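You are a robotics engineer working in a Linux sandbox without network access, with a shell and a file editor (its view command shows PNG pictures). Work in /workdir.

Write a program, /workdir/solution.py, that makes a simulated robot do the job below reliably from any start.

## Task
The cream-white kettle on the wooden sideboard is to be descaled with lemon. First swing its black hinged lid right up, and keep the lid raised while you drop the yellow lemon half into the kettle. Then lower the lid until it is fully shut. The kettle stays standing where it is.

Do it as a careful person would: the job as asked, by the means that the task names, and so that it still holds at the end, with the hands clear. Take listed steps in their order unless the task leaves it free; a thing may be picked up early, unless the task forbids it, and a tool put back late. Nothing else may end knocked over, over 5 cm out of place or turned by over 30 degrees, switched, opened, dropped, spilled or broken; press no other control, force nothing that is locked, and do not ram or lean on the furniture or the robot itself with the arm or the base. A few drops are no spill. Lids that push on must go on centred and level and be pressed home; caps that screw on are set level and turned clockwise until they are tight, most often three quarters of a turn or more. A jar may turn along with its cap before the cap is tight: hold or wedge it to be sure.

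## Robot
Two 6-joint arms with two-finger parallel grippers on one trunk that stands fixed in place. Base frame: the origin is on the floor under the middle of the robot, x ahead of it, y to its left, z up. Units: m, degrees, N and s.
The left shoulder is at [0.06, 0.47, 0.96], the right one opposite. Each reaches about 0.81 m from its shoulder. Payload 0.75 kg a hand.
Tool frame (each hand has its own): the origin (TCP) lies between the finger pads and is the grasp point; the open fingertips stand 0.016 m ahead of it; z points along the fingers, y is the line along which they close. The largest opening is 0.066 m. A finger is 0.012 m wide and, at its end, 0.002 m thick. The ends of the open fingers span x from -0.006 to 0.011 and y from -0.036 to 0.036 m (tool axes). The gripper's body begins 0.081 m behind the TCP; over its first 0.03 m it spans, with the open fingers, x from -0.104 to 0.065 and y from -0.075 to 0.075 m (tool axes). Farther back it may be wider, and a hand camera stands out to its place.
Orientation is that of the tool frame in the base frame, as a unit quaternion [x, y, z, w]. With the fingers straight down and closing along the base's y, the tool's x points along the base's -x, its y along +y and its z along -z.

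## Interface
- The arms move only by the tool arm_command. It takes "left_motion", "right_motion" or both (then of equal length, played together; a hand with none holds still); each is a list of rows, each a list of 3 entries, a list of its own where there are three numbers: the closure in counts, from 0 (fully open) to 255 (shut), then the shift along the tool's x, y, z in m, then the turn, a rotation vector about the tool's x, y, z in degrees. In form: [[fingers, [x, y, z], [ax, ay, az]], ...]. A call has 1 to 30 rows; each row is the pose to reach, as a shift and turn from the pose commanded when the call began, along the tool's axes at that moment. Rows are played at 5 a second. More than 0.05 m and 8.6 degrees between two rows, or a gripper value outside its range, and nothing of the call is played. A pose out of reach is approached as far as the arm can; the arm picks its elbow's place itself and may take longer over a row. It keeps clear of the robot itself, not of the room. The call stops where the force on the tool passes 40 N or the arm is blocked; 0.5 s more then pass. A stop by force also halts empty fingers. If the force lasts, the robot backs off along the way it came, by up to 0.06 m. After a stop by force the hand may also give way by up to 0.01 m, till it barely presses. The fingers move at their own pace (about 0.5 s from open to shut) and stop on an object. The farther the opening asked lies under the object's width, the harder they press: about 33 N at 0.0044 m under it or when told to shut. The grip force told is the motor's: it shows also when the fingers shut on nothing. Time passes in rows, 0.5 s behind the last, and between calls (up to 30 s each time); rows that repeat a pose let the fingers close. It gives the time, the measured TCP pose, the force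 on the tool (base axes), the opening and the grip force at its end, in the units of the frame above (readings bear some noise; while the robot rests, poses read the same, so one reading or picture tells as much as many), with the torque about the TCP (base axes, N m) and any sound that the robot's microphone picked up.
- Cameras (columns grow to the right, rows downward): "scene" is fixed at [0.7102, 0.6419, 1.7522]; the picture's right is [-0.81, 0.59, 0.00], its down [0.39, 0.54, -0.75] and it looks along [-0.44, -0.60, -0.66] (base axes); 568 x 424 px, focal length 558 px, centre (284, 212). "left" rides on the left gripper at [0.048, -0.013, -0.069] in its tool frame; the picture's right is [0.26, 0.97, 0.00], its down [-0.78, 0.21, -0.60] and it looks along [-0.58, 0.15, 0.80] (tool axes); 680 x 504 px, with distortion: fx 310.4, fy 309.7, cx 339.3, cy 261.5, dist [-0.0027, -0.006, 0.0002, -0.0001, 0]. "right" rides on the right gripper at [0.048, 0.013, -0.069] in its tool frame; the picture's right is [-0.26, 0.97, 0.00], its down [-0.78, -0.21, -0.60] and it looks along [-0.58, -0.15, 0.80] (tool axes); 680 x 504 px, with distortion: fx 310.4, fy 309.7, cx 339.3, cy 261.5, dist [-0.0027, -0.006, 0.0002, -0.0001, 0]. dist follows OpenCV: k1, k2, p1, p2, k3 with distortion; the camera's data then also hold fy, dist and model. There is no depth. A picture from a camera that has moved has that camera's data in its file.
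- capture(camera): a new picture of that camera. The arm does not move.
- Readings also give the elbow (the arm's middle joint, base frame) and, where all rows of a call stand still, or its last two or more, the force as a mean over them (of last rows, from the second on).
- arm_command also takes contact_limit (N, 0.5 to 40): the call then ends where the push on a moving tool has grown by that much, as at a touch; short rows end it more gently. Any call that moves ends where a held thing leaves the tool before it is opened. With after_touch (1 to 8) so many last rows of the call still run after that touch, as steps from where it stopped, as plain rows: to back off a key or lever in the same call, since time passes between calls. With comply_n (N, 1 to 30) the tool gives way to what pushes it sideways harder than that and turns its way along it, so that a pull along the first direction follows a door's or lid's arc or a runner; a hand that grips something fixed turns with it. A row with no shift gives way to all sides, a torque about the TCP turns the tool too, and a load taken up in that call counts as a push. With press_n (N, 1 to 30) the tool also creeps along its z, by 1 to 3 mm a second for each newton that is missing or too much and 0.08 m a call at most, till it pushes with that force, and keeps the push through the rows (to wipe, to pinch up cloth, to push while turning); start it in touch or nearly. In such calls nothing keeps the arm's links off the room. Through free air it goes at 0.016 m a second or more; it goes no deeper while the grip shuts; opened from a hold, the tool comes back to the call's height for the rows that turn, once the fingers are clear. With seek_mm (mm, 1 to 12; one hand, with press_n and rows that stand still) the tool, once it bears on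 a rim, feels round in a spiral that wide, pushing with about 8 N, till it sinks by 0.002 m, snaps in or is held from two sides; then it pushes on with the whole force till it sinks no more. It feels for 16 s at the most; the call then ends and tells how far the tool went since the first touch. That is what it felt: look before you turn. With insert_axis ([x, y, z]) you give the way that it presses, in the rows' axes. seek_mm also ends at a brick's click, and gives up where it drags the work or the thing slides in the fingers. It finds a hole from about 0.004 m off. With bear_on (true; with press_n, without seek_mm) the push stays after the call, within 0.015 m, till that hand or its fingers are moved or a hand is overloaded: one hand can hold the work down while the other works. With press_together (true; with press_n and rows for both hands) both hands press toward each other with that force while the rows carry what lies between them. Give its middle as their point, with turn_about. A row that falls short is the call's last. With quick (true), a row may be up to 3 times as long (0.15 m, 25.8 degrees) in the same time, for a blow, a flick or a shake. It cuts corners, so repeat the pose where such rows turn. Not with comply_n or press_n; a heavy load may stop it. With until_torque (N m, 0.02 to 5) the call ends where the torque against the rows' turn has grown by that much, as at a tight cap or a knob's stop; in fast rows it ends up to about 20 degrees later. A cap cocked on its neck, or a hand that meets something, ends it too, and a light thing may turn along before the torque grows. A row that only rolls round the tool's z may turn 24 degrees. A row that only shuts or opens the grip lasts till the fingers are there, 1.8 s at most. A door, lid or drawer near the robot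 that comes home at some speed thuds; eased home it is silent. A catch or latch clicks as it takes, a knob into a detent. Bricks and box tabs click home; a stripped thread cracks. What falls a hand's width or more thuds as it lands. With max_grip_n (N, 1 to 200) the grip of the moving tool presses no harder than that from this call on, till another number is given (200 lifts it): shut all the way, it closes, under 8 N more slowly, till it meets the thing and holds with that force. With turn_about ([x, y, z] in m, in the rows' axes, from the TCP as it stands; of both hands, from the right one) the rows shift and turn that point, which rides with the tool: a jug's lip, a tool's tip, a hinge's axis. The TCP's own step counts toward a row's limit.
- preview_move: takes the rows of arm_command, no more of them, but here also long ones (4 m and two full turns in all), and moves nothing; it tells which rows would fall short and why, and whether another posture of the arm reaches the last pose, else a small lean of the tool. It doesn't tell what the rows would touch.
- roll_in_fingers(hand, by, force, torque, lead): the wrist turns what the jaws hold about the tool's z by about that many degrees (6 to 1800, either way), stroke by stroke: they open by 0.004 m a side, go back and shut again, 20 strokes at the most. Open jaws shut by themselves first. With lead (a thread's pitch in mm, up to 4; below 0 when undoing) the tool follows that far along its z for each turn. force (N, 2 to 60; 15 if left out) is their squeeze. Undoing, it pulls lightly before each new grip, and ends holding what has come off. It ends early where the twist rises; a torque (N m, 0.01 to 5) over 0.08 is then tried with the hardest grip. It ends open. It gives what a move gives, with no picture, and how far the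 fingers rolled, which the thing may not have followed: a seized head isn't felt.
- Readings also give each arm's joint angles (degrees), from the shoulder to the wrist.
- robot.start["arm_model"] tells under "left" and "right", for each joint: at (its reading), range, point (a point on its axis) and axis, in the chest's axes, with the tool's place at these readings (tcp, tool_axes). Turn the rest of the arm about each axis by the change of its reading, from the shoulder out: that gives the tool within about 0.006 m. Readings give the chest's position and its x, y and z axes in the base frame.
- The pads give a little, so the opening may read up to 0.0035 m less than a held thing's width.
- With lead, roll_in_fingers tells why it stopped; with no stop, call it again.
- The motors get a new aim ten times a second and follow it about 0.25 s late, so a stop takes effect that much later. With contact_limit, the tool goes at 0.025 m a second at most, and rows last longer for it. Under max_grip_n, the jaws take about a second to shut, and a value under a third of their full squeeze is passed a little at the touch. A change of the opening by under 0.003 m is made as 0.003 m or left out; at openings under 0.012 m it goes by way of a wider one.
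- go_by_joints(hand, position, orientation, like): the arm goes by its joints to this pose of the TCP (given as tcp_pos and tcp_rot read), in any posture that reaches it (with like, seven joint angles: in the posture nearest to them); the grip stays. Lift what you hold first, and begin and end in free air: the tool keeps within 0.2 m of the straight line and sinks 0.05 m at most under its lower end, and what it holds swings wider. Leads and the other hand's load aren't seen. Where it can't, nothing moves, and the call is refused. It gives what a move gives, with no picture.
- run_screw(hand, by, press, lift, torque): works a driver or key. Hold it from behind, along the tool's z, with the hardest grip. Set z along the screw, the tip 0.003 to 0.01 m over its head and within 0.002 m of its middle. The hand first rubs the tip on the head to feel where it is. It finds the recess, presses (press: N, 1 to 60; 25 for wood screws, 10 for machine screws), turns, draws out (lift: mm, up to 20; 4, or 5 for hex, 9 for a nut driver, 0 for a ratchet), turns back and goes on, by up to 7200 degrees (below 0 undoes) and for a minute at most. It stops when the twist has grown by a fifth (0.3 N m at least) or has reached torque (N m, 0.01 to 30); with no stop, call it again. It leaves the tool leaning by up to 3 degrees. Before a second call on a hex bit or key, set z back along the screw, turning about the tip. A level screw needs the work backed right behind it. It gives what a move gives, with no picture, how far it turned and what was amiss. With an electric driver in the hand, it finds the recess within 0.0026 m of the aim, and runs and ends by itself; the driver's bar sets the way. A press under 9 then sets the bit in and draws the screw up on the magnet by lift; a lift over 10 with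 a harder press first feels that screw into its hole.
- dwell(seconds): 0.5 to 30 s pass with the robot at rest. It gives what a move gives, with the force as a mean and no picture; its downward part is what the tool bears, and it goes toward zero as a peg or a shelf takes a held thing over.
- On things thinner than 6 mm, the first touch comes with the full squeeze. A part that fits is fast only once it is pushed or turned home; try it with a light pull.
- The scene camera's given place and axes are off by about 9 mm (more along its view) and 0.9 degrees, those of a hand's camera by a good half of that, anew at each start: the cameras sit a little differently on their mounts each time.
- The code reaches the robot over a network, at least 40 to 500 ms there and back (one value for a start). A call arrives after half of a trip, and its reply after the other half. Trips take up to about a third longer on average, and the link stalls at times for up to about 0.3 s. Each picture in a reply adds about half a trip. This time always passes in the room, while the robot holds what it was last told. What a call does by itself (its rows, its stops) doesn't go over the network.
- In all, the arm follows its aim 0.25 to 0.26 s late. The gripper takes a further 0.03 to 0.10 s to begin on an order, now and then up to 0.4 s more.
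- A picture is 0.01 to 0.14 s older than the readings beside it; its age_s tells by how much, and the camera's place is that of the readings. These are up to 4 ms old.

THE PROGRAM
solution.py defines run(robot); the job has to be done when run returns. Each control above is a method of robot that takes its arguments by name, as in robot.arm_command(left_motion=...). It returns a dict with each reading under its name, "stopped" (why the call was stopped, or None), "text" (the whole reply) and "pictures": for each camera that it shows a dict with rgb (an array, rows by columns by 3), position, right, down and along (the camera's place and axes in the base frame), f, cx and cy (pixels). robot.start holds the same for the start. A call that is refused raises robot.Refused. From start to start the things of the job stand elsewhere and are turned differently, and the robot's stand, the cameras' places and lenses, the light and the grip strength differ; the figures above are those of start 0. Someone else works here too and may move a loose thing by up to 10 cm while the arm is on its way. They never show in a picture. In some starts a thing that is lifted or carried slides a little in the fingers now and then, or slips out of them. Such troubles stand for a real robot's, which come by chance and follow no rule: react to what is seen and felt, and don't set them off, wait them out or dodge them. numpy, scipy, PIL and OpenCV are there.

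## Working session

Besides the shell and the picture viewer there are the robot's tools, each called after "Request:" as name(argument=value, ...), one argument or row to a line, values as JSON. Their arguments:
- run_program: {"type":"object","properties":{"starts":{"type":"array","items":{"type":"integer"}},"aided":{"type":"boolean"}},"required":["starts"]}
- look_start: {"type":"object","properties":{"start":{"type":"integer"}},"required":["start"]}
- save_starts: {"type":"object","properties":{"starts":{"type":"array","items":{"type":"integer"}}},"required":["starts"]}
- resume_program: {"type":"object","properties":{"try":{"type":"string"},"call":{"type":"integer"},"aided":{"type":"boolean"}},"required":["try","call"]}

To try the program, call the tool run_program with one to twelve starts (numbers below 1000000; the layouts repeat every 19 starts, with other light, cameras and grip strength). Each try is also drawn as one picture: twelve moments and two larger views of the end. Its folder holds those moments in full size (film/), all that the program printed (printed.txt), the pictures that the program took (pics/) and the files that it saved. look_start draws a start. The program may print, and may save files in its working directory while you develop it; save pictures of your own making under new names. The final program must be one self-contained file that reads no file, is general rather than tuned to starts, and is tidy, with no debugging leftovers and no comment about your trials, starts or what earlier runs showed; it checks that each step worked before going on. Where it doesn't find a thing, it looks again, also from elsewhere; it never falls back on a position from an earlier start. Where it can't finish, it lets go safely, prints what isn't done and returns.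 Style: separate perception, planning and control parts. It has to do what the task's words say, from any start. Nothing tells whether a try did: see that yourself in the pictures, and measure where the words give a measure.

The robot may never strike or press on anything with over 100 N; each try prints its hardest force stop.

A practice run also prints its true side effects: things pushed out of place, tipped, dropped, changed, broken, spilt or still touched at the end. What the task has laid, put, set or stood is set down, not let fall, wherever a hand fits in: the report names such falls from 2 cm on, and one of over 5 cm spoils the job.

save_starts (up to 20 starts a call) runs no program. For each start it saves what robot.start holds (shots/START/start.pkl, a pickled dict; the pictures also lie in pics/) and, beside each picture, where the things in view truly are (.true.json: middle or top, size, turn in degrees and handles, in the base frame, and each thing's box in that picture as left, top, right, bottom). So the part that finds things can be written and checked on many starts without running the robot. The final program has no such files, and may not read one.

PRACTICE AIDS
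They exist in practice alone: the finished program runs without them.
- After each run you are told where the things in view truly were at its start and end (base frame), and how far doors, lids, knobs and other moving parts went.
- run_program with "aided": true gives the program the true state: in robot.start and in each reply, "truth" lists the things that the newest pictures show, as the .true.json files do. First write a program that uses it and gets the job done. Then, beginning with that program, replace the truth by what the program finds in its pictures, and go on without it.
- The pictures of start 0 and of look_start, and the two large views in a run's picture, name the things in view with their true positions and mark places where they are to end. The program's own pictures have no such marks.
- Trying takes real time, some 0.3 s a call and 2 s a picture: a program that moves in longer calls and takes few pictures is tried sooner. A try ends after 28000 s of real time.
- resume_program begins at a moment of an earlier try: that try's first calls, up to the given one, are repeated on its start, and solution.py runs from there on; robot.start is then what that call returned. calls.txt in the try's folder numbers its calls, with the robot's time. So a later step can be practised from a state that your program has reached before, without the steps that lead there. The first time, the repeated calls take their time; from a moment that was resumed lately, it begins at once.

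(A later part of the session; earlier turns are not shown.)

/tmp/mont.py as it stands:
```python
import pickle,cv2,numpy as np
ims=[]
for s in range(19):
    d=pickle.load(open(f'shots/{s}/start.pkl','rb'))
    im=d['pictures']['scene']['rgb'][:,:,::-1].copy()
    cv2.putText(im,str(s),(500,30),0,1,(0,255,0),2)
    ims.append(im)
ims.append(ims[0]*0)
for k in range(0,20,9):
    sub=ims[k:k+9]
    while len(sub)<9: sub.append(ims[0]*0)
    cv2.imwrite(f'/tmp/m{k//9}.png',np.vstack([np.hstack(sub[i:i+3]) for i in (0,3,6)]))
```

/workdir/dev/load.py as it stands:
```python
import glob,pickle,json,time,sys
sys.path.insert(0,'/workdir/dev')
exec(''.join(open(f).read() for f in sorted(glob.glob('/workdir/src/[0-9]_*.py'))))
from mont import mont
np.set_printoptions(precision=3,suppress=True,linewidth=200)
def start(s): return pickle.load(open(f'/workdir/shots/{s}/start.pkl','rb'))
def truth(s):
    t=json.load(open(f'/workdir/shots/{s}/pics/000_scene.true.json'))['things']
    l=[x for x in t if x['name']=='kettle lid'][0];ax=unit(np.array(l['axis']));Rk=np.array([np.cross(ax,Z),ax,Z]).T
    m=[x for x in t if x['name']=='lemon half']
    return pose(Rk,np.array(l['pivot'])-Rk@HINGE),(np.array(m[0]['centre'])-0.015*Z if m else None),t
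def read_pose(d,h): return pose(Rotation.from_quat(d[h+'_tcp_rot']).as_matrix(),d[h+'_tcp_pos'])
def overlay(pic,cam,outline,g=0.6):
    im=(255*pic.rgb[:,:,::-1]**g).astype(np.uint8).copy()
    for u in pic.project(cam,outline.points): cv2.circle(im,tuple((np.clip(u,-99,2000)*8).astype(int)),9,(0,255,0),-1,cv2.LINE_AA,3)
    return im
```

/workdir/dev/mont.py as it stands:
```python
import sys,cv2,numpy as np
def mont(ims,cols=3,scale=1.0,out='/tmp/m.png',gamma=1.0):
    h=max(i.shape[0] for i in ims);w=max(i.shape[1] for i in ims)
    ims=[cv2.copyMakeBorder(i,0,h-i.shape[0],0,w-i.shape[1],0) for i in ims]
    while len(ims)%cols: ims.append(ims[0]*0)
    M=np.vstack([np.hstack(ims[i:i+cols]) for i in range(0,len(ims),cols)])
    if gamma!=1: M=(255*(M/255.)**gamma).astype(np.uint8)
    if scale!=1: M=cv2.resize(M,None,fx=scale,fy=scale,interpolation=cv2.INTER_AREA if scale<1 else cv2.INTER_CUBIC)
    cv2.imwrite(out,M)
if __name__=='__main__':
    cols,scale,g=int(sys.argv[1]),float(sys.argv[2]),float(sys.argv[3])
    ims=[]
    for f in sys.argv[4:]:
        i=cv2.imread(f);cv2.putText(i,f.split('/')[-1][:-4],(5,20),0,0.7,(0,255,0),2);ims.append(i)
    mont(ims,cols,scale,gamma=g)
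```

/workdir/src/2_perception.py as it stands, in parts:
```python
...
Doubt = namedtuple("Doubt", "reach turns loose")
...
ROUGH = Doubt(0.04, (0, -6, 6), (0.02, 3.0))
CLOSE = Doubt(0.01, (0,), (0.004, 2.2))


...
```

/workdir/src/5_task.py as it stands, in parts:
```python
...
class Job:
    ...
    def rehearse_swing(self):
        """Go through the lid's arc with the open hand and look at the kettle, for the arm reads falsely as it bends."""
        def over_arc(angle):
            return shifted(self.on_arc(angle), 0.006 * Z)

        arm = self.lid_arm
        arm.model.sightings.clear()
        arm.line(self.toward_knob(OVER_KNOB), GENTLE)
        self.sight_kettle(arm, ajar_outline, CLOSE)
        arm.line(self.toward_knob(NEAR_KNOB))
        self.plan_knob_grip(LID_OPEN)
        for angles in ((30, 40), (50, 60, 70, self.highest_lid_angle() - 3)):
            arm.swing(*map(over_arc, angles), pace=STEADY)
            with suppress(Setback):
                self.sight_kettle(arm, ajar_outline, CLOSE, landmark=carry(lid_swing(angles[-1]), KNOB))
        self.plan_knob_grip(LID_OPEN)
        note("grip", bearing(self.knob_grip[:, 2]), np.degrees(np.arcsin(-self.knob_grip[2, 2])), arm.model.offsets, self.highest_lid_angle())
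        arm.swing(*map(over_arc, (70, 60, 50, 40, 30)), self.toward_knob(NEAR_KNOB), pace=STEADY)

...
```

```bash
cd /workdir && for d in runs/01[5-9]_* runs/02*; do echo "$(basename $d) $(grep -h '^sight left\|^spout' $d/notes.txt | head -3 | sed 's/sight left//' | tr '\n' '|')"; done; python3 dev/mont.py 3 0.9 1 $(ls runs/024_start254/fit0[4-7].jpg runs/024_start237/fit0[5-6].jpg)
```

```text
015_start1 
016_start19  0.82 60 [-4.1, 4.3, 0.6] 3.3| 0.76 35 [0.4, -2.3, 0.6] 2.4|spout [0.43, 0.126, 0.335]|
016_start22  0.75 75 [-11.5, 34.4, 3.8] 4.8| 0.74 52 [0.5, -9.0, -2.6] 2.1|spout [0.7, -0.8, -3.8]|
016_start26  0.82 59 [23.6, -9.3, 2.4] 3.6| 0.76 39 [-2.2, 1.1, -1.1] 1.3|spout [3.1, 1.6, -2.9]|
016_start36  0.89 82 [13.9, 21.6, 4.5] 2.8| 0.78 56 [2.3, -2.8, 0.2] 1.2|spout [1.5, -0.1, -1.9]|
017_start11  0.79 67 [-9.3, 9.0, -5.0] 1.6| 0.82 51 [5.9, -5.3, -1.1] 5.2|spout [1.0, -0.3, -2.9]|
017_start19  0.81 59 [-4.3, 4.6, 0.3] 3.4| 0.67 33 [1.3, 3.6, -1.1] 2.2|spout [2.8, 1.6, -1.4]|
017_start2  0.82 77 [5.5, 10.1, 4.7] 2.9| 0.69 48 [-1.3, 1.2, 0.2] 1.8|spout [0.0, -1.3, 0.2]|
017_start4  0.85 63 [-10.2, 12.1, 0.3] 2.1| 0.73 40 [4.0, 3.1, -1.1] 1.5|spout [2.1, 2.1, -3.1]|
017_start5  0.84 82 [16.7, -4.5, -9.8] 3.6| 0.8 74 [5.4, 0.6, 1.5] 2.8|spout [1.4, -1.4, -3.3]|
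017_start6  0.89 80 [-3.3, -18.5, 3.2] 2.6| 0.83 75 [1.8, -0.1, 1.4] 0.818|spout [-0.4, 0.3, 1.8]|
017_start8  0.74 46 [5.9, -4.4, 1.9] 1.6| 0.75 36 [-1.0, -3.5, 0.4] 2.4|spout [1.6, 2.2, -1.7]|
017_start9  0.77 62 [21.6, 10.7, -6.8] 2.2| 0.75 36 [0.9, 0.179, 0.31] 0.472|spout [0.8, 1.8, -6.0]|
018_start11  0.75 64 [-9.5, 10.0, -3.8] 1.7| 0.79 49 [1.5, -6.9, -0.4] 2.8|spout [1.4, -0.4, -1.2]|
018_start19  0.82 60 [-3.7, 4.2, 0.2] 3.4| 0.75 36 [0.1, -1.6, 1.2] 2.5|spout [1.4, 0.2, 0.2]|
018_start2  0.79 73 [4.2, 10.0, 3.7] 2.6| 0.75 55 [-0.3, 2.0, -1.1] 2.3|spout [3.0, -0.9, -1.9]|
018_start5  0.82 81 [13.1, -3.7, -9.3] 3.3| 0.77 68 [6.6, 0.1, 2.0] 3.3|spout [1.1, -0.7, -2.3]|
018_start6  0.88 82 [-2.6, -18.6, 2.4] 2.6| 0.84 71 [1.8, 0.3, 1.4] 0.931|spout [0.462, -0.671, 0.3]|
019_start5  0.85 82 [11.4, -3.8, -9.2] 2.7| 0.84 76 [7.3, -0.3, 1.5] 3.9|spout [-1.3, -0.7, -2.5]|
019_start6  0.88 78 [-2.2, -18.0, 3.4] 2.6| 0.82 67 [1.6, -0.7, 0.4] 1.3|spout [0.144, 0.821, 0.643]|
023_start200  0.9 66 [-24.4, 4.2, 1.7] 2.9| 0.76 37 [4.6, 4.7, -4.5] 1.0|spout [3.3, 3.3, -3.7]|
023_start204  0.87 61 [-31.1, -16.7, 6.1] 3.6| 0.69 35 [2.1, -1.8, -2.3] 2.2|spout [1.7, 1.0, -2.3]|
023_start205  0.82 50 [-14.0, -48.1, 11.1] 4.4| 0.76 37 [-2.1, 1.5, -2.5] 1.5|spout [0.8, -1.5, -0.5]|
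023_start206  0.81 67 [45.0, 6.9, -3.2] 4.4| 0.8 40 [-1.6, 1.8, 8.0] 1.0|spout [-2.1, -2.8, 3.6]|
023_start208  0.95 96 [9.2, 16.1, 6.5] 0.973| 0.83 60 [2.9, 2.3, 0.3] 1.6|spout [-1.3, -1.2, 3.5]|
023_start216  0.73 43 [-1.9, -5.7, 2.5] 3.6| 0.73 36 [-3.3, -1.7, -2.1] 0.719|spout [0.9, 0.8, -2.2]|
023_start221  0.88 88 [-2.9, -7.4, -0.3] 1.3| 0.84 61 [3.7, -4.7, -1.3] 2.1|spout [-0.9, -0.1, -1.9]|
023_start222  0.84 84 [-21.9, 10.4, -4.8] 3.2| 0.77 66 [0.6, -3.2, 2.8] 0.138|spout [-1.2, -1.6, -1.7]|
024_start219  0.81 56 [7.8, 2.1, -2.8] 3.2| 0.82 37 [-2.9, -7.2, -1.9] 4.9|spout [1.8, 1.1, -4.8]|
024_start228  0.87 60 [-1.5, -12.0, 1.0] 4.6| 0.72 36 [1.8, 4.2, -0.1] 0.691|spout [2.9, 2.8, -0.3]|
024_start229  0.78 53 [10.3, -15.5, -9.8] 4.4| 0.67 38 [5.2, 10.5, 7.8] 5.8|spout [0.7, 0.0, 1.5]|
024_start237  0.82 62 [20.2, 0.1, -7.9] 2.0| 0.9 43 [2.0, -6.8, 5.8] 4.0|spout [4.0, 1.3, 0.1]|
024_start249  0.84 82 [24.1, 0.2, 3.1] 3.0| 0.78 62 [1.7, 2.4, 0.1] 2.8|spout [1.5, -0.4, -2.1]|
024_start254  0.82 51 [-4.2, -2.6, 7.7] 5.4| 0.76 35 [-3.7, -3.0, 1.7] 0.757|spout [0.6, -0.6, 3.9]|grep: runs/015_start1/notes.txt: No such file or directory
```

```bash
cd /workdir && python3 - <<'E'
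p='src/2_perception.py';s=open(p).read()
s=s.replace("CLOSE = Doubt(0.01, (0,), (0.004, 2.2))\n","CLOSE = Doubt(0.014, (0,), (0.01, 3.0))\nSLIGHT = Doubt(0.008, (0,), (0.003, 2.0))\n")
open(p,'w').write(s)
p='src/5_task.py';s=open(p).read()
s=s.replace("ajar_outline, CLOSE, landmark","ajar_outline, SLIGHT, landmark")
open(p,'w').write(s)
E
sh build.sh dev
```

```text
1570 solution.py
```

Request:
run_program(
  starts=[219,228,301,302,303,304,305,306],
)

```text
start 219: the program ran to its end; ended at 245 s after 118 calls; force stops 0; side effects: none; picture: runs/025_start219/film.png
truly, at the start (base frame, m): kettle lid middle [0.433, 0.066, 1.099], turned to -0.0 degrees (shut 0.0, open 82.0); lemon half middle [0.438, 0.265, 0.915], turned -82.0 degrees; kettle middle [0.461, 0.065, 0.998], turned 0.0 degrees; tea cup middle [0.4, 0.445, 0.944], turned 5.0 degrees; capsule knob middle [0.51, -0.46, 1.02], turned to -0.0 degrees (shut 0.0, open 360.0); tea cup middle [0.4, 0.565, 0.944], turned 0.0 degrees; toy capsule middle [0.563, -0.451, 1.182], turned -1.0 degrees; toy capsule middle [0.562, -0.514, 1.182], turned 2.0 degrees; toy capsule middle [0.562, -0.39, 1.182], turned 0.0 degrees; toy capsule middle [0.562, -0.327, 1.182], turned 7.0 degrees; tea cup middle [0.51, 0.495, 0.944], turned 0.0 degrees; beer ticket key middle [0.436, -0.755, 1.17], slid to -0.0 (shut 0.0, open 0.004); toy capsule middle [0.62, -0.45, 1.182], turned -3.0 degrees; toy capsule middle [0.621, -0.513, 1.182], turned 3.0 degrees; toy capsule middle [0.62, -0.39, 1.182], turned -4.0 degrees; brass token middle [0.38, -0.26, 0.905], turned -160.0 degrees
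truly, at the end (base frame, m): kettle lid middle [0.436, 0.064, 1.099], turned to -0.0 degrees (shut 0.0, open 82.0); kettle middle [0.464, 0.062, 0.998], turned -3.0 degrees; tea cup middle [0.4, 0.445, 0.944], turned 5.0 degrees
truly, parts that move: kettle lid turns from 0 (shut) to 82 (open) degrees: -0 at the start, -0 to 82 on the way, -0 at the end; capsule knob turns from 0 (shut) to 360 (open) degrees: -0 at the start, -0 to -0 on the way, -0 at the end; beer ticket key slides from 0 (shut) to 4 (open) mm: -0 at the start, -0 to -0 on the way, -0 at the end; candle drawer slides from 0 (shut) to 320 (open) mm: 0 at the start, 0 to 0 on the way, 0 at the end; kettle switch turns from 0 (shut) to 14 (open) degrees: -0 at the start, -0 to -0 on the way, 0 at the end; guest stick drawer slides from 0 (shut) to 320 (open) mm: 0 at the start, 0 to 0 on the way, 0 at the end
Setback: the lemon has moved.

start 228: the program ran to its end; ended at 238 s after 118 calls; force stops 0; side effects: none; picture: runs/025_start228/film.png
truly, at the start (base frame, m): kettle lid middle [0.483, -0.011, 1.099], turned to -0.0 degrees (shut 0.0, open 82.0); lemon half middle [0.433, 0.156, 0.915], turned -135.0 degrees; kettle middle [0.511, -0.012, 0.998], turned 0.0 degrees; tea cup middle [0.45, 0.488, 0.944], turned 0.0 degrees; tea cup middle [0.45, 0.368, 0.944], turned 5.0 degrees; capsule knob middle [0.56, -0.46, 1.02], turned to -0.0 degrees (shut 0.0, open 360.0); toy capsule middle [0.613, -0.451, 1.182], turned -1.0 degrees; toy capsule middle [0.612, -0.514, 1.182], turned 2.0 degrees; toy capsule middle [0.612, -0.39, 1.182], turned 0.0 degrees; beer ticket key middle [0.486, -0.755, 1.17], slid to -0.0 (shut 0.0, open 0.004); toy capsule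 middle [0.612, -0.327, 1.182], turned 7.0 degrees; tea cup middle [0.56, 0.418, 0.944], turned 0.0 degrees; brass token middle [0.43, -0.26, 0.905], turned -160.0 degrees; toy capsule middle [0.67, -0.45, 1.182], turned -3.0 degrees; toy capsule middle [0.671, -0.513, 1.182], turned 3.0 degrees; brass token middle [0.43, -0.22, 0.905], turned 73.0 degrees
truly, at the end (base frame, m): kettle lid middle [0.484, -0.016, 1.099], turned to -0.0 degrees (shut 0.0, open 82.0); kettle middle [0.512, -0.019, 0.998], turned -5.0 degrees; tea cup middle [0.45, 0.368, 0.944], turned 5.0 degrees; tea cup middle [0.45, 0.488, 0.944], turned 0.0 degrees
truly, parts that move: kettle lid turns from 0 (shut) to 82 (open) degrees: -0 at the start, -0 to 82 on the way, -0 at the end; capsule knob turns from 0 (shut) to 360 (open) degrees: -0 at the start, -0 to -0 on the way, -0 at the end; beer ticket key slides from 0 (shut) to 4 (open) mm: -0 at the start, -0 to -0 on the way, -0 at the end; candle drawer slides from 0 (shut) to 320 (open) mm: 0 at the start, 0 to 0 on the way, 0 at the end; kettle switch turns from 0 (shut) to 14 (open) degrees: -0 at the start, -0 to -0 on the way, 0 at the end; guest stick drawer slides from 0 (shut) to 320 (open) mm: 0 at the start, 0 to 0 on the way, 0 at the end

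start 301: the program ran to its end; ended at 213 s after 109 calls; force stops 0; side effects: none; picture: runs/025_start301/film.png
truly, at the start (base frame, m): kettle lid middle [0.444, -0.002, 1.099], turned to -0.0 degrees (shut 0.0, open 82.0); lemon half middle [0.416, 0.28, 0.915], turned -178.0 degrees; kettle middle [0.472, -0.003, 0.998], turned -1.0 degrees; tea cup middle [0.45, 0.475, 0.944], turned 5.0 degrees; capsule knob middle [0.56, -0.46, 1.02], turned to -0.0 degrees (shut 0.0, open 360.0); tea cup middle [0.45, 0.595, 0.944], turned 0.0 degrees; toy capsule middle [0.613, -0.451, 1.182], turned -1.0 degrees; toy capsule middle [0.612, -0.514, 1.182], turned 2.0 degrees; toy capsule middle [0.612, -0.39, 1.182], turned 0.0 degrees; toy capsule middle [0.612, -0.327, 1.182], turned 7.0 degrees; tea cup middle [0.56, 0.525, 0.944], turned 0.0 degrees; brass token middle [0.43, -0.26, 0.905], turned -160.0 degrees; toy capsule middle [0.67, -0.45, 1.182], turned -3.0 degrees; toy capsule middle [0.671, -0.513, 1.182], turned 3.0 degrees; brass token middle [0.43, -0.22, 0.905], turned 73.0 degrees; toy capsule middle [0.67, -0.39, 1.182], turned -4.0 degrees
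truly, at the end (base frame, m): kettle lid middle [0.448, -0.009, 1.099], turned to -0.0 degrees (shut 0.0, open 82.0); kettle middle [0.476, -0.011, 0.998], turned -2.0 degrees; tea cup middle [0.45, 0.475, 0.944], turned 5.0 degrees
truly, parts that move: kettle lid turns from 0 (shut) to 82 (open) degrees: -0 at the start, -0 to 82 on the way, -0 at the end; capsule knob turns from 0 (shut) to 360 (open) degrees: -0 at the start, -0 to -0 on the way, -0 at the end; candle drawer slides from 0 (shut) to 320 (open) mm: 0 at the start, 0 to 0 on the way, 0 at the end; kettle switch turns from 0 (shut) to 14 (open) degrees: -0 at the start, -0 to -0 on the way, 0 at the end; guest stick drawer slides from 0 (shut) to 320 (open) mm: 0 at the start, 0 to 0 on the way, 0 at the end

start 302: the program ran to its end; ended at 202 s after 100 calls; force stops 0; side effects: none; picture: runs/025_start302/film.png
truly, at the start (base frame, m): kettle lid middle [0.486, 0.031, 1.099], turned to -0.0 degrees (shut 0.0, open 82.0); lemon half middle [0.443, 0.239, 0.915], turned 54.0 degrees; kettle middle [0.477, 0.004, 0.998], turned -109.0 degrees; tea cup middle [0.45, 0.434, 0.944], turned 5.0 degrees; tea cup middle [0.45, 0.554, 0.944], turned 0.0 degrees; capsule knob middle [0.56, -0.51, 1.02], turned to -0.0 degrees (shut 0.0, open 360.0); brass token middle [0.43, -0.31, 0.905], turned -160.0 degrees; toy capsule middle [0.612, -0.377, 1.182], turned 7.0 degrees; tea cup middle [0.56, 0.484, 0.944], turned 0.0 degrees; brass token middle [0.43, -0.27, 0.905], turned 73.0 degrees; token tray middle [0.43, -0.27, 0.906], turned 0.0 degrees; brass token middle [0.43, -0.23, 0.905], turned -92.0 degrees; beer ticket key middle [0.486, -0.805, 1.17], slid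 to -0.0 (shut 0.0, open 0.004); green tea bottle cap middle [0.69, 0.47, 1.111], turned -90.0 degrees; green tea bottle middle [0.69, 0.47, 1.009], turned -90.0 degrees; teapot lid middle [0.67, 0.28, 1.029], turned -90.0 degrees
truly, at the end (base frame, m): kettle lid middle [0.487, 0.03, 1.099], turned to -0.0 degrees (shut 0.0, open 82.0); kettle middle [0.478, 0.003, 0.998], turned -108.0 degrees; tea cup middle [0.45, 0.434, 0.944], turned 5.0 degrees
truly, parts that move: kettle lid turns from 0 (shut) to 82 (open) degrees: -0 at the start, -0 to 82 on the way, -0 at the end; capsule knob turns from 0 (shut) to 360 (open) degrees: -0 at the start, -0 to -0 on the way, -0 at the end; beer ticket key slides from 0 (shut) to 4 (open) mm: -0 at the start, -0 to -0 on the way, -0 at the end; kettle switch turns from 0 (shut) to 14 (open) degrees: -0 at the start, -0 to -0 on the way, 0 at the end; guest stick drawer slides from 0 (shut) to 320 (open) mm: 0 at the start, 0 to 0 on the way, 0 at the end; candle drawer slides from 0 (shut) to 320 (open) mm: 0 at the start, 0 to 0 on the way, 0 at the end

start 303: the program ran to its end; ended at 311 s after 159 calls; force stops 4, the hardest at 42 N; side effects: none; picture: runs/025_start303/film.png
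truly, at the start (base frame, m): kettle lid middle [0.42, -0.002, 1.099], turned to -0.0 degrees (shut 0.0, open 82.0); lemon half middle [0.33, 0.171, 0.915], turned 141.0 degrees; kettle middle [0.419, -0.03, 0.998], turned -89.0 degrees; tea cup middle [0.4, 0.411, 0.944], turned 0.0 degrees; brass token middle [0.38, -0.46, 0.905], turned -160.0 degrees; brass token middle [0.38, -0.42, 0.905], turned 73.0 degrees; token tray middle [0.38, -0.42, 0.906], turned 0.0 degrees; brass token middle [0.38, -0.38, 0.905], turned -92.0 degrees; tea cup middle [0.4, 0.291, 0.944], turned 5.0 degrees; capsule knob middle [0.51, -0.66, 1.02], turned to -0.0 degrees (shut 0.0, open 360.0); tea cup middle [0.51, 0.341, 0.944], turned 0.0 degrees; green tea bottle cap middle [0.64, 0.32, 1.111], turned -90.0 degrees; green tea bottle middle [0.64, 0.32, 1.009], turned -90.0 degrees
truly, at the end (base frame, m): kettle lid middle [0.424, -0.009, 1.099], turned to -0.0 degrees (shut 0.0, open 82.0); lemon half middle [0.415, 0.127, 0.915], turned 136.0 degrees; kettle middle [0.424, -0.037, 0.998], turned -91.0 degrees; toy capsule middle [0.562, -0.527, 1.182], turned 7.0 degrees; toy capsule middle [0.562, -0.59, 1.182], turned 0.0 degrees; tea cup middle [0.4, 0.291, 0.944], turned 5.0 degrees; tea cup middle [0.4, 0.411, 0.944], turned 0.0 degrees; green tea bottle cap middle [0.64, 0.32, 1.111], turned -90.0 degrees; toy capsule middle [0.622, -0.526, 1.182], turned -1.0 degrees; toy capsule middle [0.62, -0.59, 1.182], turned -4.0 degrees; toy capsule middle [0.562, -0.714, 1.182], turned 2.0 degrees
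truly, parts that move: kettle lid turns from 0 (shut) to 82 (open) degrees: -0 at the start, -0 to 81.8 on the way, -0 at the end; capsule knob turns from 0 (shut) to 360 (open) degrees: -0 at the start, -0 to -0 on the way, -0 at the end; kettle switch turns from 0 (shut) to 14 (open) degrees: -0 at the start, -0 to -0 on the way, 0 at the end; candle drawer slides from 0 (shut) to 320 (open) mm: 0 at the start, 0 to 0 on the way, 0 at the end; guest stick drawer slides from 0 (shut) to 320 (open) mm: 0 at the start, 0 to 0 on the way, 0 at the end
Setback: the lemon is not where it was seen.
Setback: the left arm was stopped: stopped in row 5 (left hand): the force on the tool passed its limit at 41 N (the readings are from after the stop); the commanded pose is now the measured one.
Setback: the left arm was stopped: stopped in row 4 (left hand): the force on the tool passed its limit at 42 N (the readings are from after the stop); the commanded pose is now the measured one.
Setback: the left arm was stopped: stopped in row 6 (left hand): the force on the tool passed its limit at 40 N (the readings are from after the stop); the commanded pose is now the measured one.
Setback: the left arm was stopped: stopped in row 4 (left hand): the force on the tool passed its limit at 40 N (the readings are from after the stop); the commanded pose is now the measured one.
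Not done: the lemon is not in the kettle.

start 304: the program ran to its end; ended at 278 s after 137 calls; force stops 0; side effects: none; picture: runs/025_start304/film.png
truly, at the start (base frame, m): kettle lid middle [0.483, -0.011, 1.099], turned to -0.0 degrees (shut 0.0, open 82.0); lemon half middle [0.433, 0.156, 0.915], turned -135.0 degrees; kettle middle [0.511, -0.012, 0.998], turned 0.0 degrees; tea cup middle [0.45, 0.488, 0.944], turned 0.0 degrees; tea cup middle [0.45, 0.368, 0.944], turned 5.0 degrees; capsule knob middle [0.56, -0.46, 1.02], turned to -0.0 degrees (shut 0.0, open 360.0); beer ticket key middle [0.486, -0.755, 1.17], slid to -0.0 (shut 0.0, open 0.004); tea cup middle [0.56, 0.418, 0.944], turned 0.0 degrees; token tray middle [0.43, -0.22, 0.906], turned 0.0 degrees; green tea bottle cap middle [0.69, 0.52, 1.111], turned -90.0 degrees; brass token middle [0.43, -0.18, 0.905], turned -92.0 degrees; green tea bottle middle [0.69, 0.52, 1.009], turned -90.0 degrees; candle drawer middle [0.493, 0.435, 0.757], slid to 0.0 (shut 0.0, open 0.32)
truly, at the end (base frame, m): kettle lid middle [0.485, -0.016, 1.099], turned to -0.0 degrees (shut 0.0, open 82.0); kettle middle [0.512, -0.018, 0.998], turned -4.0 degrees; tea cup middle [0.45, 0.368, 0.944], turned 5.0 degrees; tea cup middle [0.45, 0.488, 0.944], turned 0.0 degrees
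truly, parts that move: kettle lid turns from 0 (shut) to 82 (open) degrees: -0 at the start, -0 to 81.5 on the way, -0 at the end; capsule knob turns from 0 (shut) to 360 (open) degrees: -0 at the start, -0 to -0 on the way, -0 at the end; beer ticket key slides from 0 (shut) to 4 (open) mm: -0 at the start, -0 to -0 on the way, -0 at the end; candle drawer slides from 0 (shut) to 320 (open) mm: 0 at the start, 0 to 0 on the way, 0 at the end; kettle switch turns from 0 (shut) to 14 (open) degrees: -0 at the start, -0 to -0 on the way, 0 at the end; guest stick drawer slides from 0 (shut) to 320 (open) mm: 0 at the start, 0 to 0 on the way, 0 at the end
Setback: the left arm was stopped: stopped in row 5 (left hand): the held thing left the tool; the commanded pose is now the measured one.
Setback: the left arm was stopped: stopped in row 5 (left hand): the held thing left the tool; the commanded pose is now the measured one.

start 305: the program ran to its end; ended at 238 s after 111 calls; force stops 0; side effects: none; picture: runs/025_start305/film.png
truly, at the start (base frame, m): kettle lid middle [0.433, -0.056, 1.099], turned to -0.0 degrees (shut 0.0, open 82.0); lemon half middle [0.365, 0.123, 0.915], turned -21.0 degrees; kettle middle [0.461, -0.057, 0.998], turned 0.0 degrees; tea cup middle [0.4, 0.443, 0.944], turned 0.0 degrees; capsule knob middle [0.51, -0.46, 1.02], turned to -0.0 degrees (shut 0.0, open 360.0); toy capsule middle [0.563, -0.451, 1.182], turned -1.0 degrees; toy capsule middle [0.562, -0.514, 1.182], turned 2.0 degrees; toy capsule middle [0.562, -0.39, 1.182], turned 0.0 degrees; tea cup middle [0.4, 0.323, 0.944], turned 5.0 degrees; toy capsule middle [0.562, -0.327, 1.182], turned 7.0 degrees; beer ticket key middle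 [0.436, -0.755, 1.17], slid to -0.0 (shut 0.0, open 0.004); tea cup middle [0.51, 0.373, 0.944], turned 0.0 degrees; toy capsule middle [0.62, -0.45, 1.182], turned -3.0 degrees; toy capsule middle [0.62, -0.39, 1.182], turned -4.0 degrees; brass token middle [0.38, -0.26, 0.905], turned -160.0 degrees; green tea bottle cap middle [0.64, 0.52, 1.111], turned -90.0 degrees
truly, at the end (base frame, m): kettle lid middle [0.434, -0.057, 1.099], turned to -0.0 degrees (shut 0.0, open 82.0); kettle middle [0.462, -0.057, 0.998], turned 1.0 degrees; tea cup middle [0.4, 0.323, 0.944], turned 5.0 degrees; tea cup middle [0.4, 0.443, 0.944], turned 0.0 degrees
truly, parts that move: kettle lid turns from 0 (shut) to 82 (open) degrees: -0 at the start, -0 to 82 on the way, -0 at the end; capsule knob turns from 0 (shut) to 360 (open) degrees: -0 at the start, -0 to -0 on the way, -0 at the end; beer ticket key slides from 0 (shut) to 4 (open) mm: -0 at the start, -0 to -0 on the way, -0 at the end; candle drawer slides from 0 (shut) to 320 (open) mm: 0 at the start, 0 to 0 on the way, 0 at the end; kettle switch turns from 0 (shut) to 14 (open) degrees: -0 at the start, -0 to -0 on the way, 0 at the end; guest stick drawer slides from 0 (shut) to 320 (open) mm: 0 at the start, 0 to 0 on the way, 0 at the end

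start 306: the program ran to its end; ended at 207 s after 106 calls; force stops 0; side effects: none; picture: runs/025_start306/film.png
truly, at the start (base frame, m): kettle lid middle [0.481, -0.073, 1.099], turned to -0.0 degrees (shut 0.0, open 82.0); lemon half middle [0.429, 0.116, 0.915], turned -45.0 degrees; kettle middle [0.482, -0.101, 0.998], turned -87.0 degrees; tea cup middle [0.45, 0.4, 0.944], turned 0.0 degrees; brass token middle [0.43, -0.41, 0.905], turned -160.0 degrees; brass token middle [0.43, -0.37, 0.905], turned 73.0 degrees; token tray middle [0.43, -0.37, 0.906], turned 0.0 degrees; capsule knob middle [0.56, -0.61, 1.02], turned to -0.0 degrees (shut 0.0, open 360.0); tea cup middle [0.45, 0.28, 0.944], turned 5.0 degrees; tea cup middle [0.56, 0.33, 0.944], turned 0.0 degrees; green tea bottle cap middle [0.69, 0.37, 1.111], turned -90.0 degrees; kettle switch middle [0.387, -0.131, 0.922], turned to -0.0 degrees (shut 0.0, open 14.0); green tea bottle middle [0.69, 0.37, 1.009], turned -90.0 degrees
truly, at the end (base frame, m): kettle lid middle [0.484, -0.08, 1.099], turned to -0.0 degrees (shut 0.0, open 82.0); kettle middle [0.483, -0.108, 0.998], turned -90.0 degrees; tea cup middle [0.45, 0.4, 0.944], turned 0.0 degrees; tea cup middle [0.45, 0.28, 0.944], turned 5.0 degrees; toy capsule middle [0.612, -0.477, 1.182], turned 7.0 degrees; toy capsule middle [0.612, -0.54, 1.182], turned 0.0 degrees
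truly, parts that move: kettle lid turns from 0 (shut) to 82 (open) degrees: -0 at the start, -0 to 80.7 on the way, -0 at the end; capsule knob turns from 0 (shut) to 360 (open) degrees: -0 at the start, -0 to -0 on the way, -0 at the end; kettle switch turns from 0 (shut) to 14 (open) degrees: -0 at the start, -0 to -0 on the way, 0 at the end; guest stick drawer slides from 0 (shut) to 320 (open) mm: 0 at the start, 0 to 0 on the way, 0 at the end; candle drawer slides from 0 (shut) to 320 (open) mm: 0 at the start, 0 to 0 on the way, 0 at the end
```

```bash
cd /workdir && cat runs/025_start303/notes.txt; ls runs/025_start303; cat dev/lg.py
```

```text
kettle [0.415, -0.012] -90.2 0.906
lemons [0.321, 0.183, 0.86, 0.891]
twist 2.6 0.783 119
sight right 0.75 115 [4.1, -26.0, -7.4] 4.3
grip 92.0 12.0 False [0.0, 0.9, 0.4, 0.4, 0.1, 0.0] 2.0
sight right 0.75 70 [3.9, -2.5, 0.0] 2.4
sight right 0.69 46 [-1.3, -0.3, -1.2] 0.741
ease [0.4, 0.4, -1.5] 0.258
ease [0.942, -0.789, -0.097] 0.357
knob 0.022 [0.132, -0.421, 0.542]
sight left 0.81 80 [1.2, -8.7, 1.3] 2.2
sight left 0.78 63 [5.7, -0.1, 0.5] 3.4
ease [-1.2, -0.6, -0.9] 0.524
spout [0.9, -2.2, -1.4]
catch 2 0.6 0.022 [0.0, 0.0, 0.0] [-0.0, -0.0, 2.0] [2.0, 9.0, -6.0] [-0.0, 0.0, -0.0]
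catch 4 0.6 0.022 [0.0, 0.0, 0.0] [-0.0, -0.0, 4.0] [0.0, -0.0, -11.0] [-0.0, 0.0, -0.0]
catch 6 1.1 0.022 [0.0, -0.0, 1.0] [-0.0, -0.0, 6.0] [-1.0, -3.0, -13.0] [0.0, -0.0, -0.0]
catch 8 1.1 0.022 [0.0, -0.0, 1.0] [-0.0, -0.0, 7.0] [4.0, 13.0, -10.0] [0.0, -0.0, -0.0]
catch 10 1.7 0.022 [0.0, -0.0, 0.0] [-1.0, -0.0, 7.0] [1.0, 1.0, -16.0] [-0.0, 0.0, -1.0]
catch 12 1.6 0.022 [0.0, -0.0, 0.0] [-1.0, -0.0, 7.0] [0.0, 3.0, -17.0] [-0.0, 0.0, -0.0]
catch 14 1.5 0.022 [0.0, -1.0, 0.0] [-0.0, -0.0, 8.0] [2.0, 14.0, -15.0] [-1.0, -0.0, 0.0]
catch 16 1.5 0.022 [0.0, -1.0, 0.0] [-0.0, -0.0, 8.0] [5.0, 18.0, -14.0] [-1.0, -0.0, -0.0]
catch 18 2.5 0.022 [0.0, -1.0, 0.0] [-1.0, -0.0, 7.0] [3.0, 15.0, -17.0] [0.0, 0.0, -0.0]
catch 20 20.9 0.022 [2.0, -2.0, 5.0] [-4.0, 1.0, -8.0] [1.0, -0.0, -12.0] [1.0, 1.0, -0.0]
relaxed 21.8
lid 5.4 10.7 0.021 [1.0, 0.7, 5.3] [-1.3, 0.3, -5.1] 15
sight right 0.79 62 [-2.2, 1.0, 0.9] 3.0
sight right 0.71 46 [-1.5, 1.9, -1.8] 1.2
sight right 0.73 43 [3.7, 0.1, 2.3] 1.8
grip 90.0 12.0 [-1.1, -0.2, 0.3, 3.1, 2.0, 0.6] 82.0
sight right 0.68 50 [-0.3, -2.2, 1.7] 1.3
ease [-0.2, -1.2, -1.8] 1.1
ease [-0.1, 0.2, -1.6] 0.392
knob 0.022 [-0.076, -0.407, -0.962]
lid 22.7 21.1 0.022 [0.1, -0.4, 0.0] [-0.1, 0.5, 1.3] 22
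lid 42.4 41.5 0.022 [0.0, -0.0, 0.2] [0.1, 0.3, 1.1] 19
lid 62.2 62.0 0.022 [0.3, -0.1, 1.5] [0.1, 0.6, 0.5] 23
lid 82.0 82.6 0.022 [0.6, -0.8, 1.9] [0.1, 0.7, -0.5] 19
sight left 0.72 94 [-1.3, 7.2, 4.7] 1.5
lemons [0.33, 0.171, 0.896, 0.858]
lemons
SETBACK the lemon is not where it was seen
lemons
lemons [0.416, 0.107, 0.888, 0.923]
lemons [0.414, 0.12, 0.901, 0.94]
lemons [0.416, 0.12, 0.903, 0.957]
lemons [0.417, 0.121, 0.904, 0.908]
ease [2.0, -1.5, 17.0] 1.7
SETBACK the left arm was stopped: stopped in row 5 (left hand): the force on t
lemons
lemons [0.416, 0.107, 0.889, 0.924]
lemons [0.415, 0.121, 0.901, 0.924]
lemons [0.416, 0.121, 0.903, 0.908]
lemons [0.418, 0.121, 0.901, 0.957]
ease [2.0, -3.3, 20.4] 1.5
SETBACK the left arm was stopped: stopped in row 4 (left hand): the force on t
lemons
lemons [0.421, 0.103, 0.883, 0.874]
lemons [0.414, 0.12, 0.901, 0.908]
lemons [0.416, 0.121, 0.902, 0.891]
lemons [0.417, 0.121, 0.904, 0.94]
ease [2.7, -1.1, 16.3] 1.5
SETBACK the left arm was stopped: stopped in row 6 (left hand): the force on t
lemons
lemons [0.417, 0.106, 0.887, 0.924]
lemons [0.415, 0.12, 0.901, 0.908]
lemons [0.416, 0.12, 0.903, 0.973]
lemons [0.418, 0.121, 0.901, 0.891]
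ease [2.8, -1.9, 20.6] 2.3
SETBACK the left arm was stopped: stopped in row 4 (left hand): the force on t
lid 62.2 61.7 0.021 [-0.2, 1.6, 1.4] [-0.2, 0.4, -0.3] 15
lid 42.4 40.9 0.021 [-0.5, 3.5, 3.1] [-0.2, 0.4, 0.6] 17
lid 22.7 17.5 0.021 [-0.9, 5.0, 3.2] [0.3, -0.6, 4.0] 22
lid 2.9 1.4 0.021 [-0.6, 4.9, 4.6] [-0.9, -0.2, 2.2] 25
catch -2 1.1 0.02 [-1.0, 6.0, 6.0] [-1.0, -0.0, -2.0] [-6.0, -20.0, 3.0] 
catch -4 -1.0 0.02 [-1.0, 7.0, 5.0] [-1.0, -0.0, -1.0] [-6.0, -22.0, 4.0] 
relaxed -0.365
sight right 0.83 112 [-3.3, 3.6, 0.7] 2.4
ajar -0.25 ['click']
calls.txt
film
film.png
fit00.jpg
fit01.jpg
fit02.jpg
fit03.jpg
fit04.jpg
fit05.jpg
fit06.jpg
fit07.jpg
fit08.jpg
fit09.jpg
fit10.jpg
fit11.jpg
fit12.jpg
fit13.jpg
fit14.jpg
fit15.jpg
fit16.jpg
fit17.jpg
fit18.jpg
fit19.jpg
fit20.jpg
fit21.jpg
fit22.jpg
fit23.jpg
fit24.jpg
fit25.jpg
fit26.jpg
fit27.jpg
fit28.jpg
fit29.jpg
log.pkl
notes.txt
pics
printed.txt
solution.py
from load import *
run=sys.argv[1];log=pickle.load(open(glob.glob(f'/workdir/runs/{run}*/log.pkl')[0],'rb'))
a,b=(int(sys.argv[2]),int(sys.argv[3])) if len(sys.argv)>2 else (0,999)
for i,(n,kw,r) in enumerate(log):
    if not a<=i<=b: continue
    if n=='capture': print(i,'capture',kw['camera']);continue
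    if n=='start': continue
    h=kw.get('hand') or ('left' if 'left_motion' in kw else 'right')
    extra={k:v for k,v in r.items() if not k.startswith(('left','right','chest')) and k not in('text','time','pictures') and v}
    print(i,n[:3],h[0],len(kw.get(h+'_motion',[])),r['time'],r[h+'_tcp_pos'],'F',r[h+'_force'],r[h+'_grip_width'],r[h+'_grasp_force'],extra)
```

View /workdir/runs/025_start303/film.png

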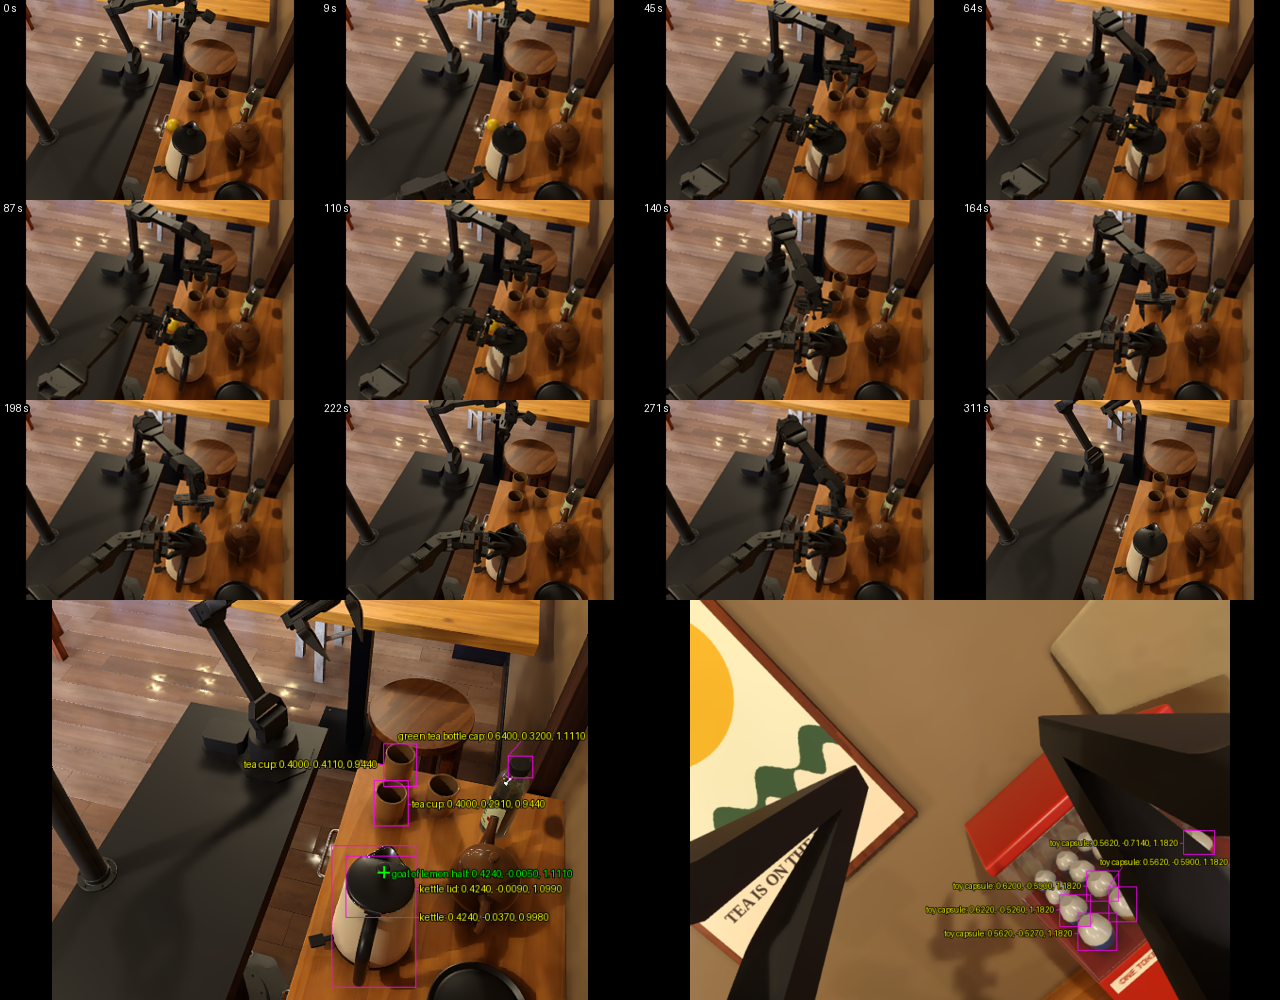

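```bash
cd /workdir/dev && python3 lg.py 025_start303 88 110 | cut -c1-220; python3 - <<'E'
from load import *
log=pickle.load(open('/workdir/runs/025_start303/log.pkl','rb'))
for i,(n,k,r) in enumerate(log):
    if n=='arm_command' and r['stopped']:
        for j in (i-2,i-1,i):
            r=log[j][2];T=read_pose(r,'left');print(j,T[:3,3],'x',T[:3,0],'z',T[:3,2],r['left_force'],r['left_ft_torque'],r['left_joint angles'],r['left_elbow'])
E
ls ../runs/025_start303/film; python3 mont.py 2 1.4 0.7 ../runs/025_start303/film/*198* ../runs/025_start303/film/*271* ../runs/025_start303/fit15.jpg ../runs/025_start303/fit16.jpg
```

```text
88 capture left
89 arm l 5 168.1 [0.413, 0.1368, 0.9491] F [1.0, -2.4, 6.3] 0.066 0.1 {}
90 capture left
91 arm l 9 170.9 [0.4158, 0.1356, 0.9315] F [6.4, -6.9, 27.6] 0.066 0.2 {}
92 arm l 8 173.1 [0.4109, 0.1362, 0.937] F [-8.1, 6.7, -6.9] 0.066 0.0 {}
93 arm l 6 174.8 [0.4132, 0.1349, 0.9305] F [-4.5, 2.8, -1.5] 0.066 0.1 {'stopped': 'stopped in row 5 (left hand): the force on the tool passed its limit at 41 N (the readings are from after the stop); the commanded pose
94 arm l 9 177.2 [0.4109, 0.1325, 1.0262] F [-1.5, 1.0, -8.3] 0.066 0.1 {'stops so far': '1, the hardest at 41 N'}
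95 arm l 15 180.8 [0.2698, 0.3215, 1.3233] F [3.5, -5.4, 11.4] 0.066 0.2 {'stops so far': '1, the hardest at 41 N'}
96 arm l 20 185.5 [0.2238, 0.3853, 1.2452] F [0.1, 3.0, 0.7] 0.066 0.0 {'stops so far': '1, the hardest at 41 N'}
97 arm l 10 188.1 [0.3031, 0.4682, 1.1534] F [1.5, -1.3, 7.2] 0.066 0.0 {'stops so far': '1, the hardest at 41 N'}
98 capture scene
99 arm l 10 191.0 [0.1635, 0.3452, 1.2474] F [3.6, 0.2, -7.8] 0.066 0.0 {'stops so far': '1, the hardest at 41 N'}
100 capture left
101 arm l 20 196.0 [0.3527, 0.1643, 1.1105] F [-11.9, 10.4, -9.2] 0.066 0.1 {'stops so far': '1, the hardest at 41 N'}
102 arm l 8 198.3 [0.4099, 0.1314, 1.0313] F [-13.1, 10.6, -4.9] 0.066 0.1 {'stops so far': '1, the hardest at 41 N'}
103 capture left
104 arm l 5 200.3 [0.4123, 0.1375, 0.9808] F [2.8, -3.0, 6.8] 0.066 0.1 {'stops so far': '1, the hardest at 41 N'}
105 capture left
106 arm l 5 202.2 [0.4121, 0.1353, 0.9477] F [4.0, -1.5, 6.9] 0.066 0.1 {'stops so far': '1, the hardest at 41 N'}
107 capture left
108 arm l 9 205.0 [0.4165, 0.1338, 0.9318] F [7.8, -8.3, 31.9] 0.066 0.2 {'stops so far': '1, the hardest at 41 N'}
109 arm l 9 207.4 [0.4097, 0.1367, 0.9348] F [-8.4, 7.3, -5.8] 0.066 0.0 {'stops so far': '1, the hardest at 41 N'}
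110 arm l 6 208.8 [0.4119, 0.1363, 0.9299] F [-4.3, 2.7, -2.2] 0.066 0.1 {'stopped': 'stopped in row 4 (left hand): the force on the tool passed its limit at 42 N (the readings are from after the stop); the commanded pos
91 [0.416 0.136 0.931] x [ 0.043 -0.946  0.322] z [ 0.05  -0.32  -0.946] [6.4, -6.9, 27.6] [3.58, 0.7, 0.28] [38.0, 19.6, 0.0, 90.3, 15.4, 57.0, 123.9] [0.184, 0.3731, 1.2231]
92 [0.411 0.136 0.937] x [ 0.032 -0.953  0.302] z [ 0.005 -0.302 -0.953] [-8.1, 6.7, -6.9] [-0.27, -0.27, 0.09] [38.0, 20.1, 0.0, 88.1, 15.6, 61.4, 123.6] [0.185, 0.372, 1.2209]
93 [0.413 0.135 0.93 ] x [ 0.027 -0.948  0.316] z [ 0.027 -0.315 -0.949] [-4.5, 2.8, -1.5] [-0.04, -0.24, 0.09] [38.1, 20.1, 0.0, 89.6, 15.8, 58.4, 122.9] [0.185, 0.372, 1.2209]
108 [0.416 0.134 0.932] x [ 0.041 -0.946  0.322] z [ 0.047 -0.32  -0.946] [7.8, -8.3, 31.9] [3.79, 0.75, 0.34] [38.1, 20.0, 0.0, 89.6, 15.4, 57.4, 124.0] [0.1849, 0.3721, 1.2221]
109 [0.41  0.137 0.935] x [ 0.027 -0.954  0.298] z [ 0.008 -0.298 -0.955] [-8.4, 7.3, -5.8] [-0.3, -0.28, 0.06] [38.2, 20.0, 0.0, 88.7, 15.3, 60.8, 123.5] [0.1849, 0.3721, 1.2221]
110 [0.412 0.136 0.93 ] x [ 0.028 -0.95   0.312] z [ 0.029 -0.311 -0.95 ] [-4.3, 2.7, -2.2] [-0.18, -0.29, 0.12] [38.1, 19.9, 0.0, 90.0, 15.5, 58.4, 123.1] [0.1841, 0.372, 1.222]
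125 [0.416 0.135 0.931] x [ 0.047 -0.946  0.322] z [ 0.045 -0.32  -0.946] [7.3, -7.4, 27.9] [3.34, 0.81, 0.28] [37.9, 19.9, 0.0, 89.9, 15.6, 57.4, 124.1] [0.1849, 0.3729, 1.2219]
126 [0.41  0.136 0.937] x [ 0.032 -0.952  0.303] z [ 0.006 -0.303 -0.953] [-7.0, 5.3, -6.1] [-0.3, -0.26, 0.1] [38.1, 20.0, 0.0, 88.3, 15.5, 61.2, 123.6] [0.1849, 0.372, 1.221]
127 [0.414 0.134 0.931] x [ 0.026 -0.949  0.313] z [ 0.033 -0.312 -0.949] [-3.6, 1.8, -1.1] [-0.09, -0.23, 0.06] [38.2, 20.1, 0.0, 89.5, 15.5, 58.2, 123.2] [0.1849, 0.372, 1.221]
142 [0.417 0.135 0.933] x [ 0.039 -0.944  0.329] z [ 0.057 -0.326 -0.944] [8.9, -8.7, 33.2] [4.15, 0.8, 0.33] [38.0, 19.5, 0.0, 90.3, 15.5, 56.5, 123.7] [0.1831, 0.3738, 1.2232]
143 [0.41  0.136 0.935] x [ 0.032 -0.954  0.299] z [-0.001 -0.299 -0.954] [-9.8, 6.7, -5.3] [-0.31, -0.21, 0.14] [38.1, 20.4, 0.0, 88.1, 15.6, 61.4, 123.6] [0.1858, 0.371, 1.2202]
144 [0.412 0.135 0.93 ] x [ 0.031 -0.951  0.309] z [ 0.015 -0.308 -0.951] [-3.6, 2.0, -0.9] [-0.05, -0.28, 0.08] [38.1, 20.4, 0.0, 89.1, 15.8, 59.4, 123.1] [0.1858, 0.371, 1.2202]
00_0s.png
01_9s.png
02_45s.png
03_64s.png
04_87s.png
05_110s.png
06_140s.png
07_164s.png
08_198s.png
09_222s.png
10_271s.png
11_311s.png
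```

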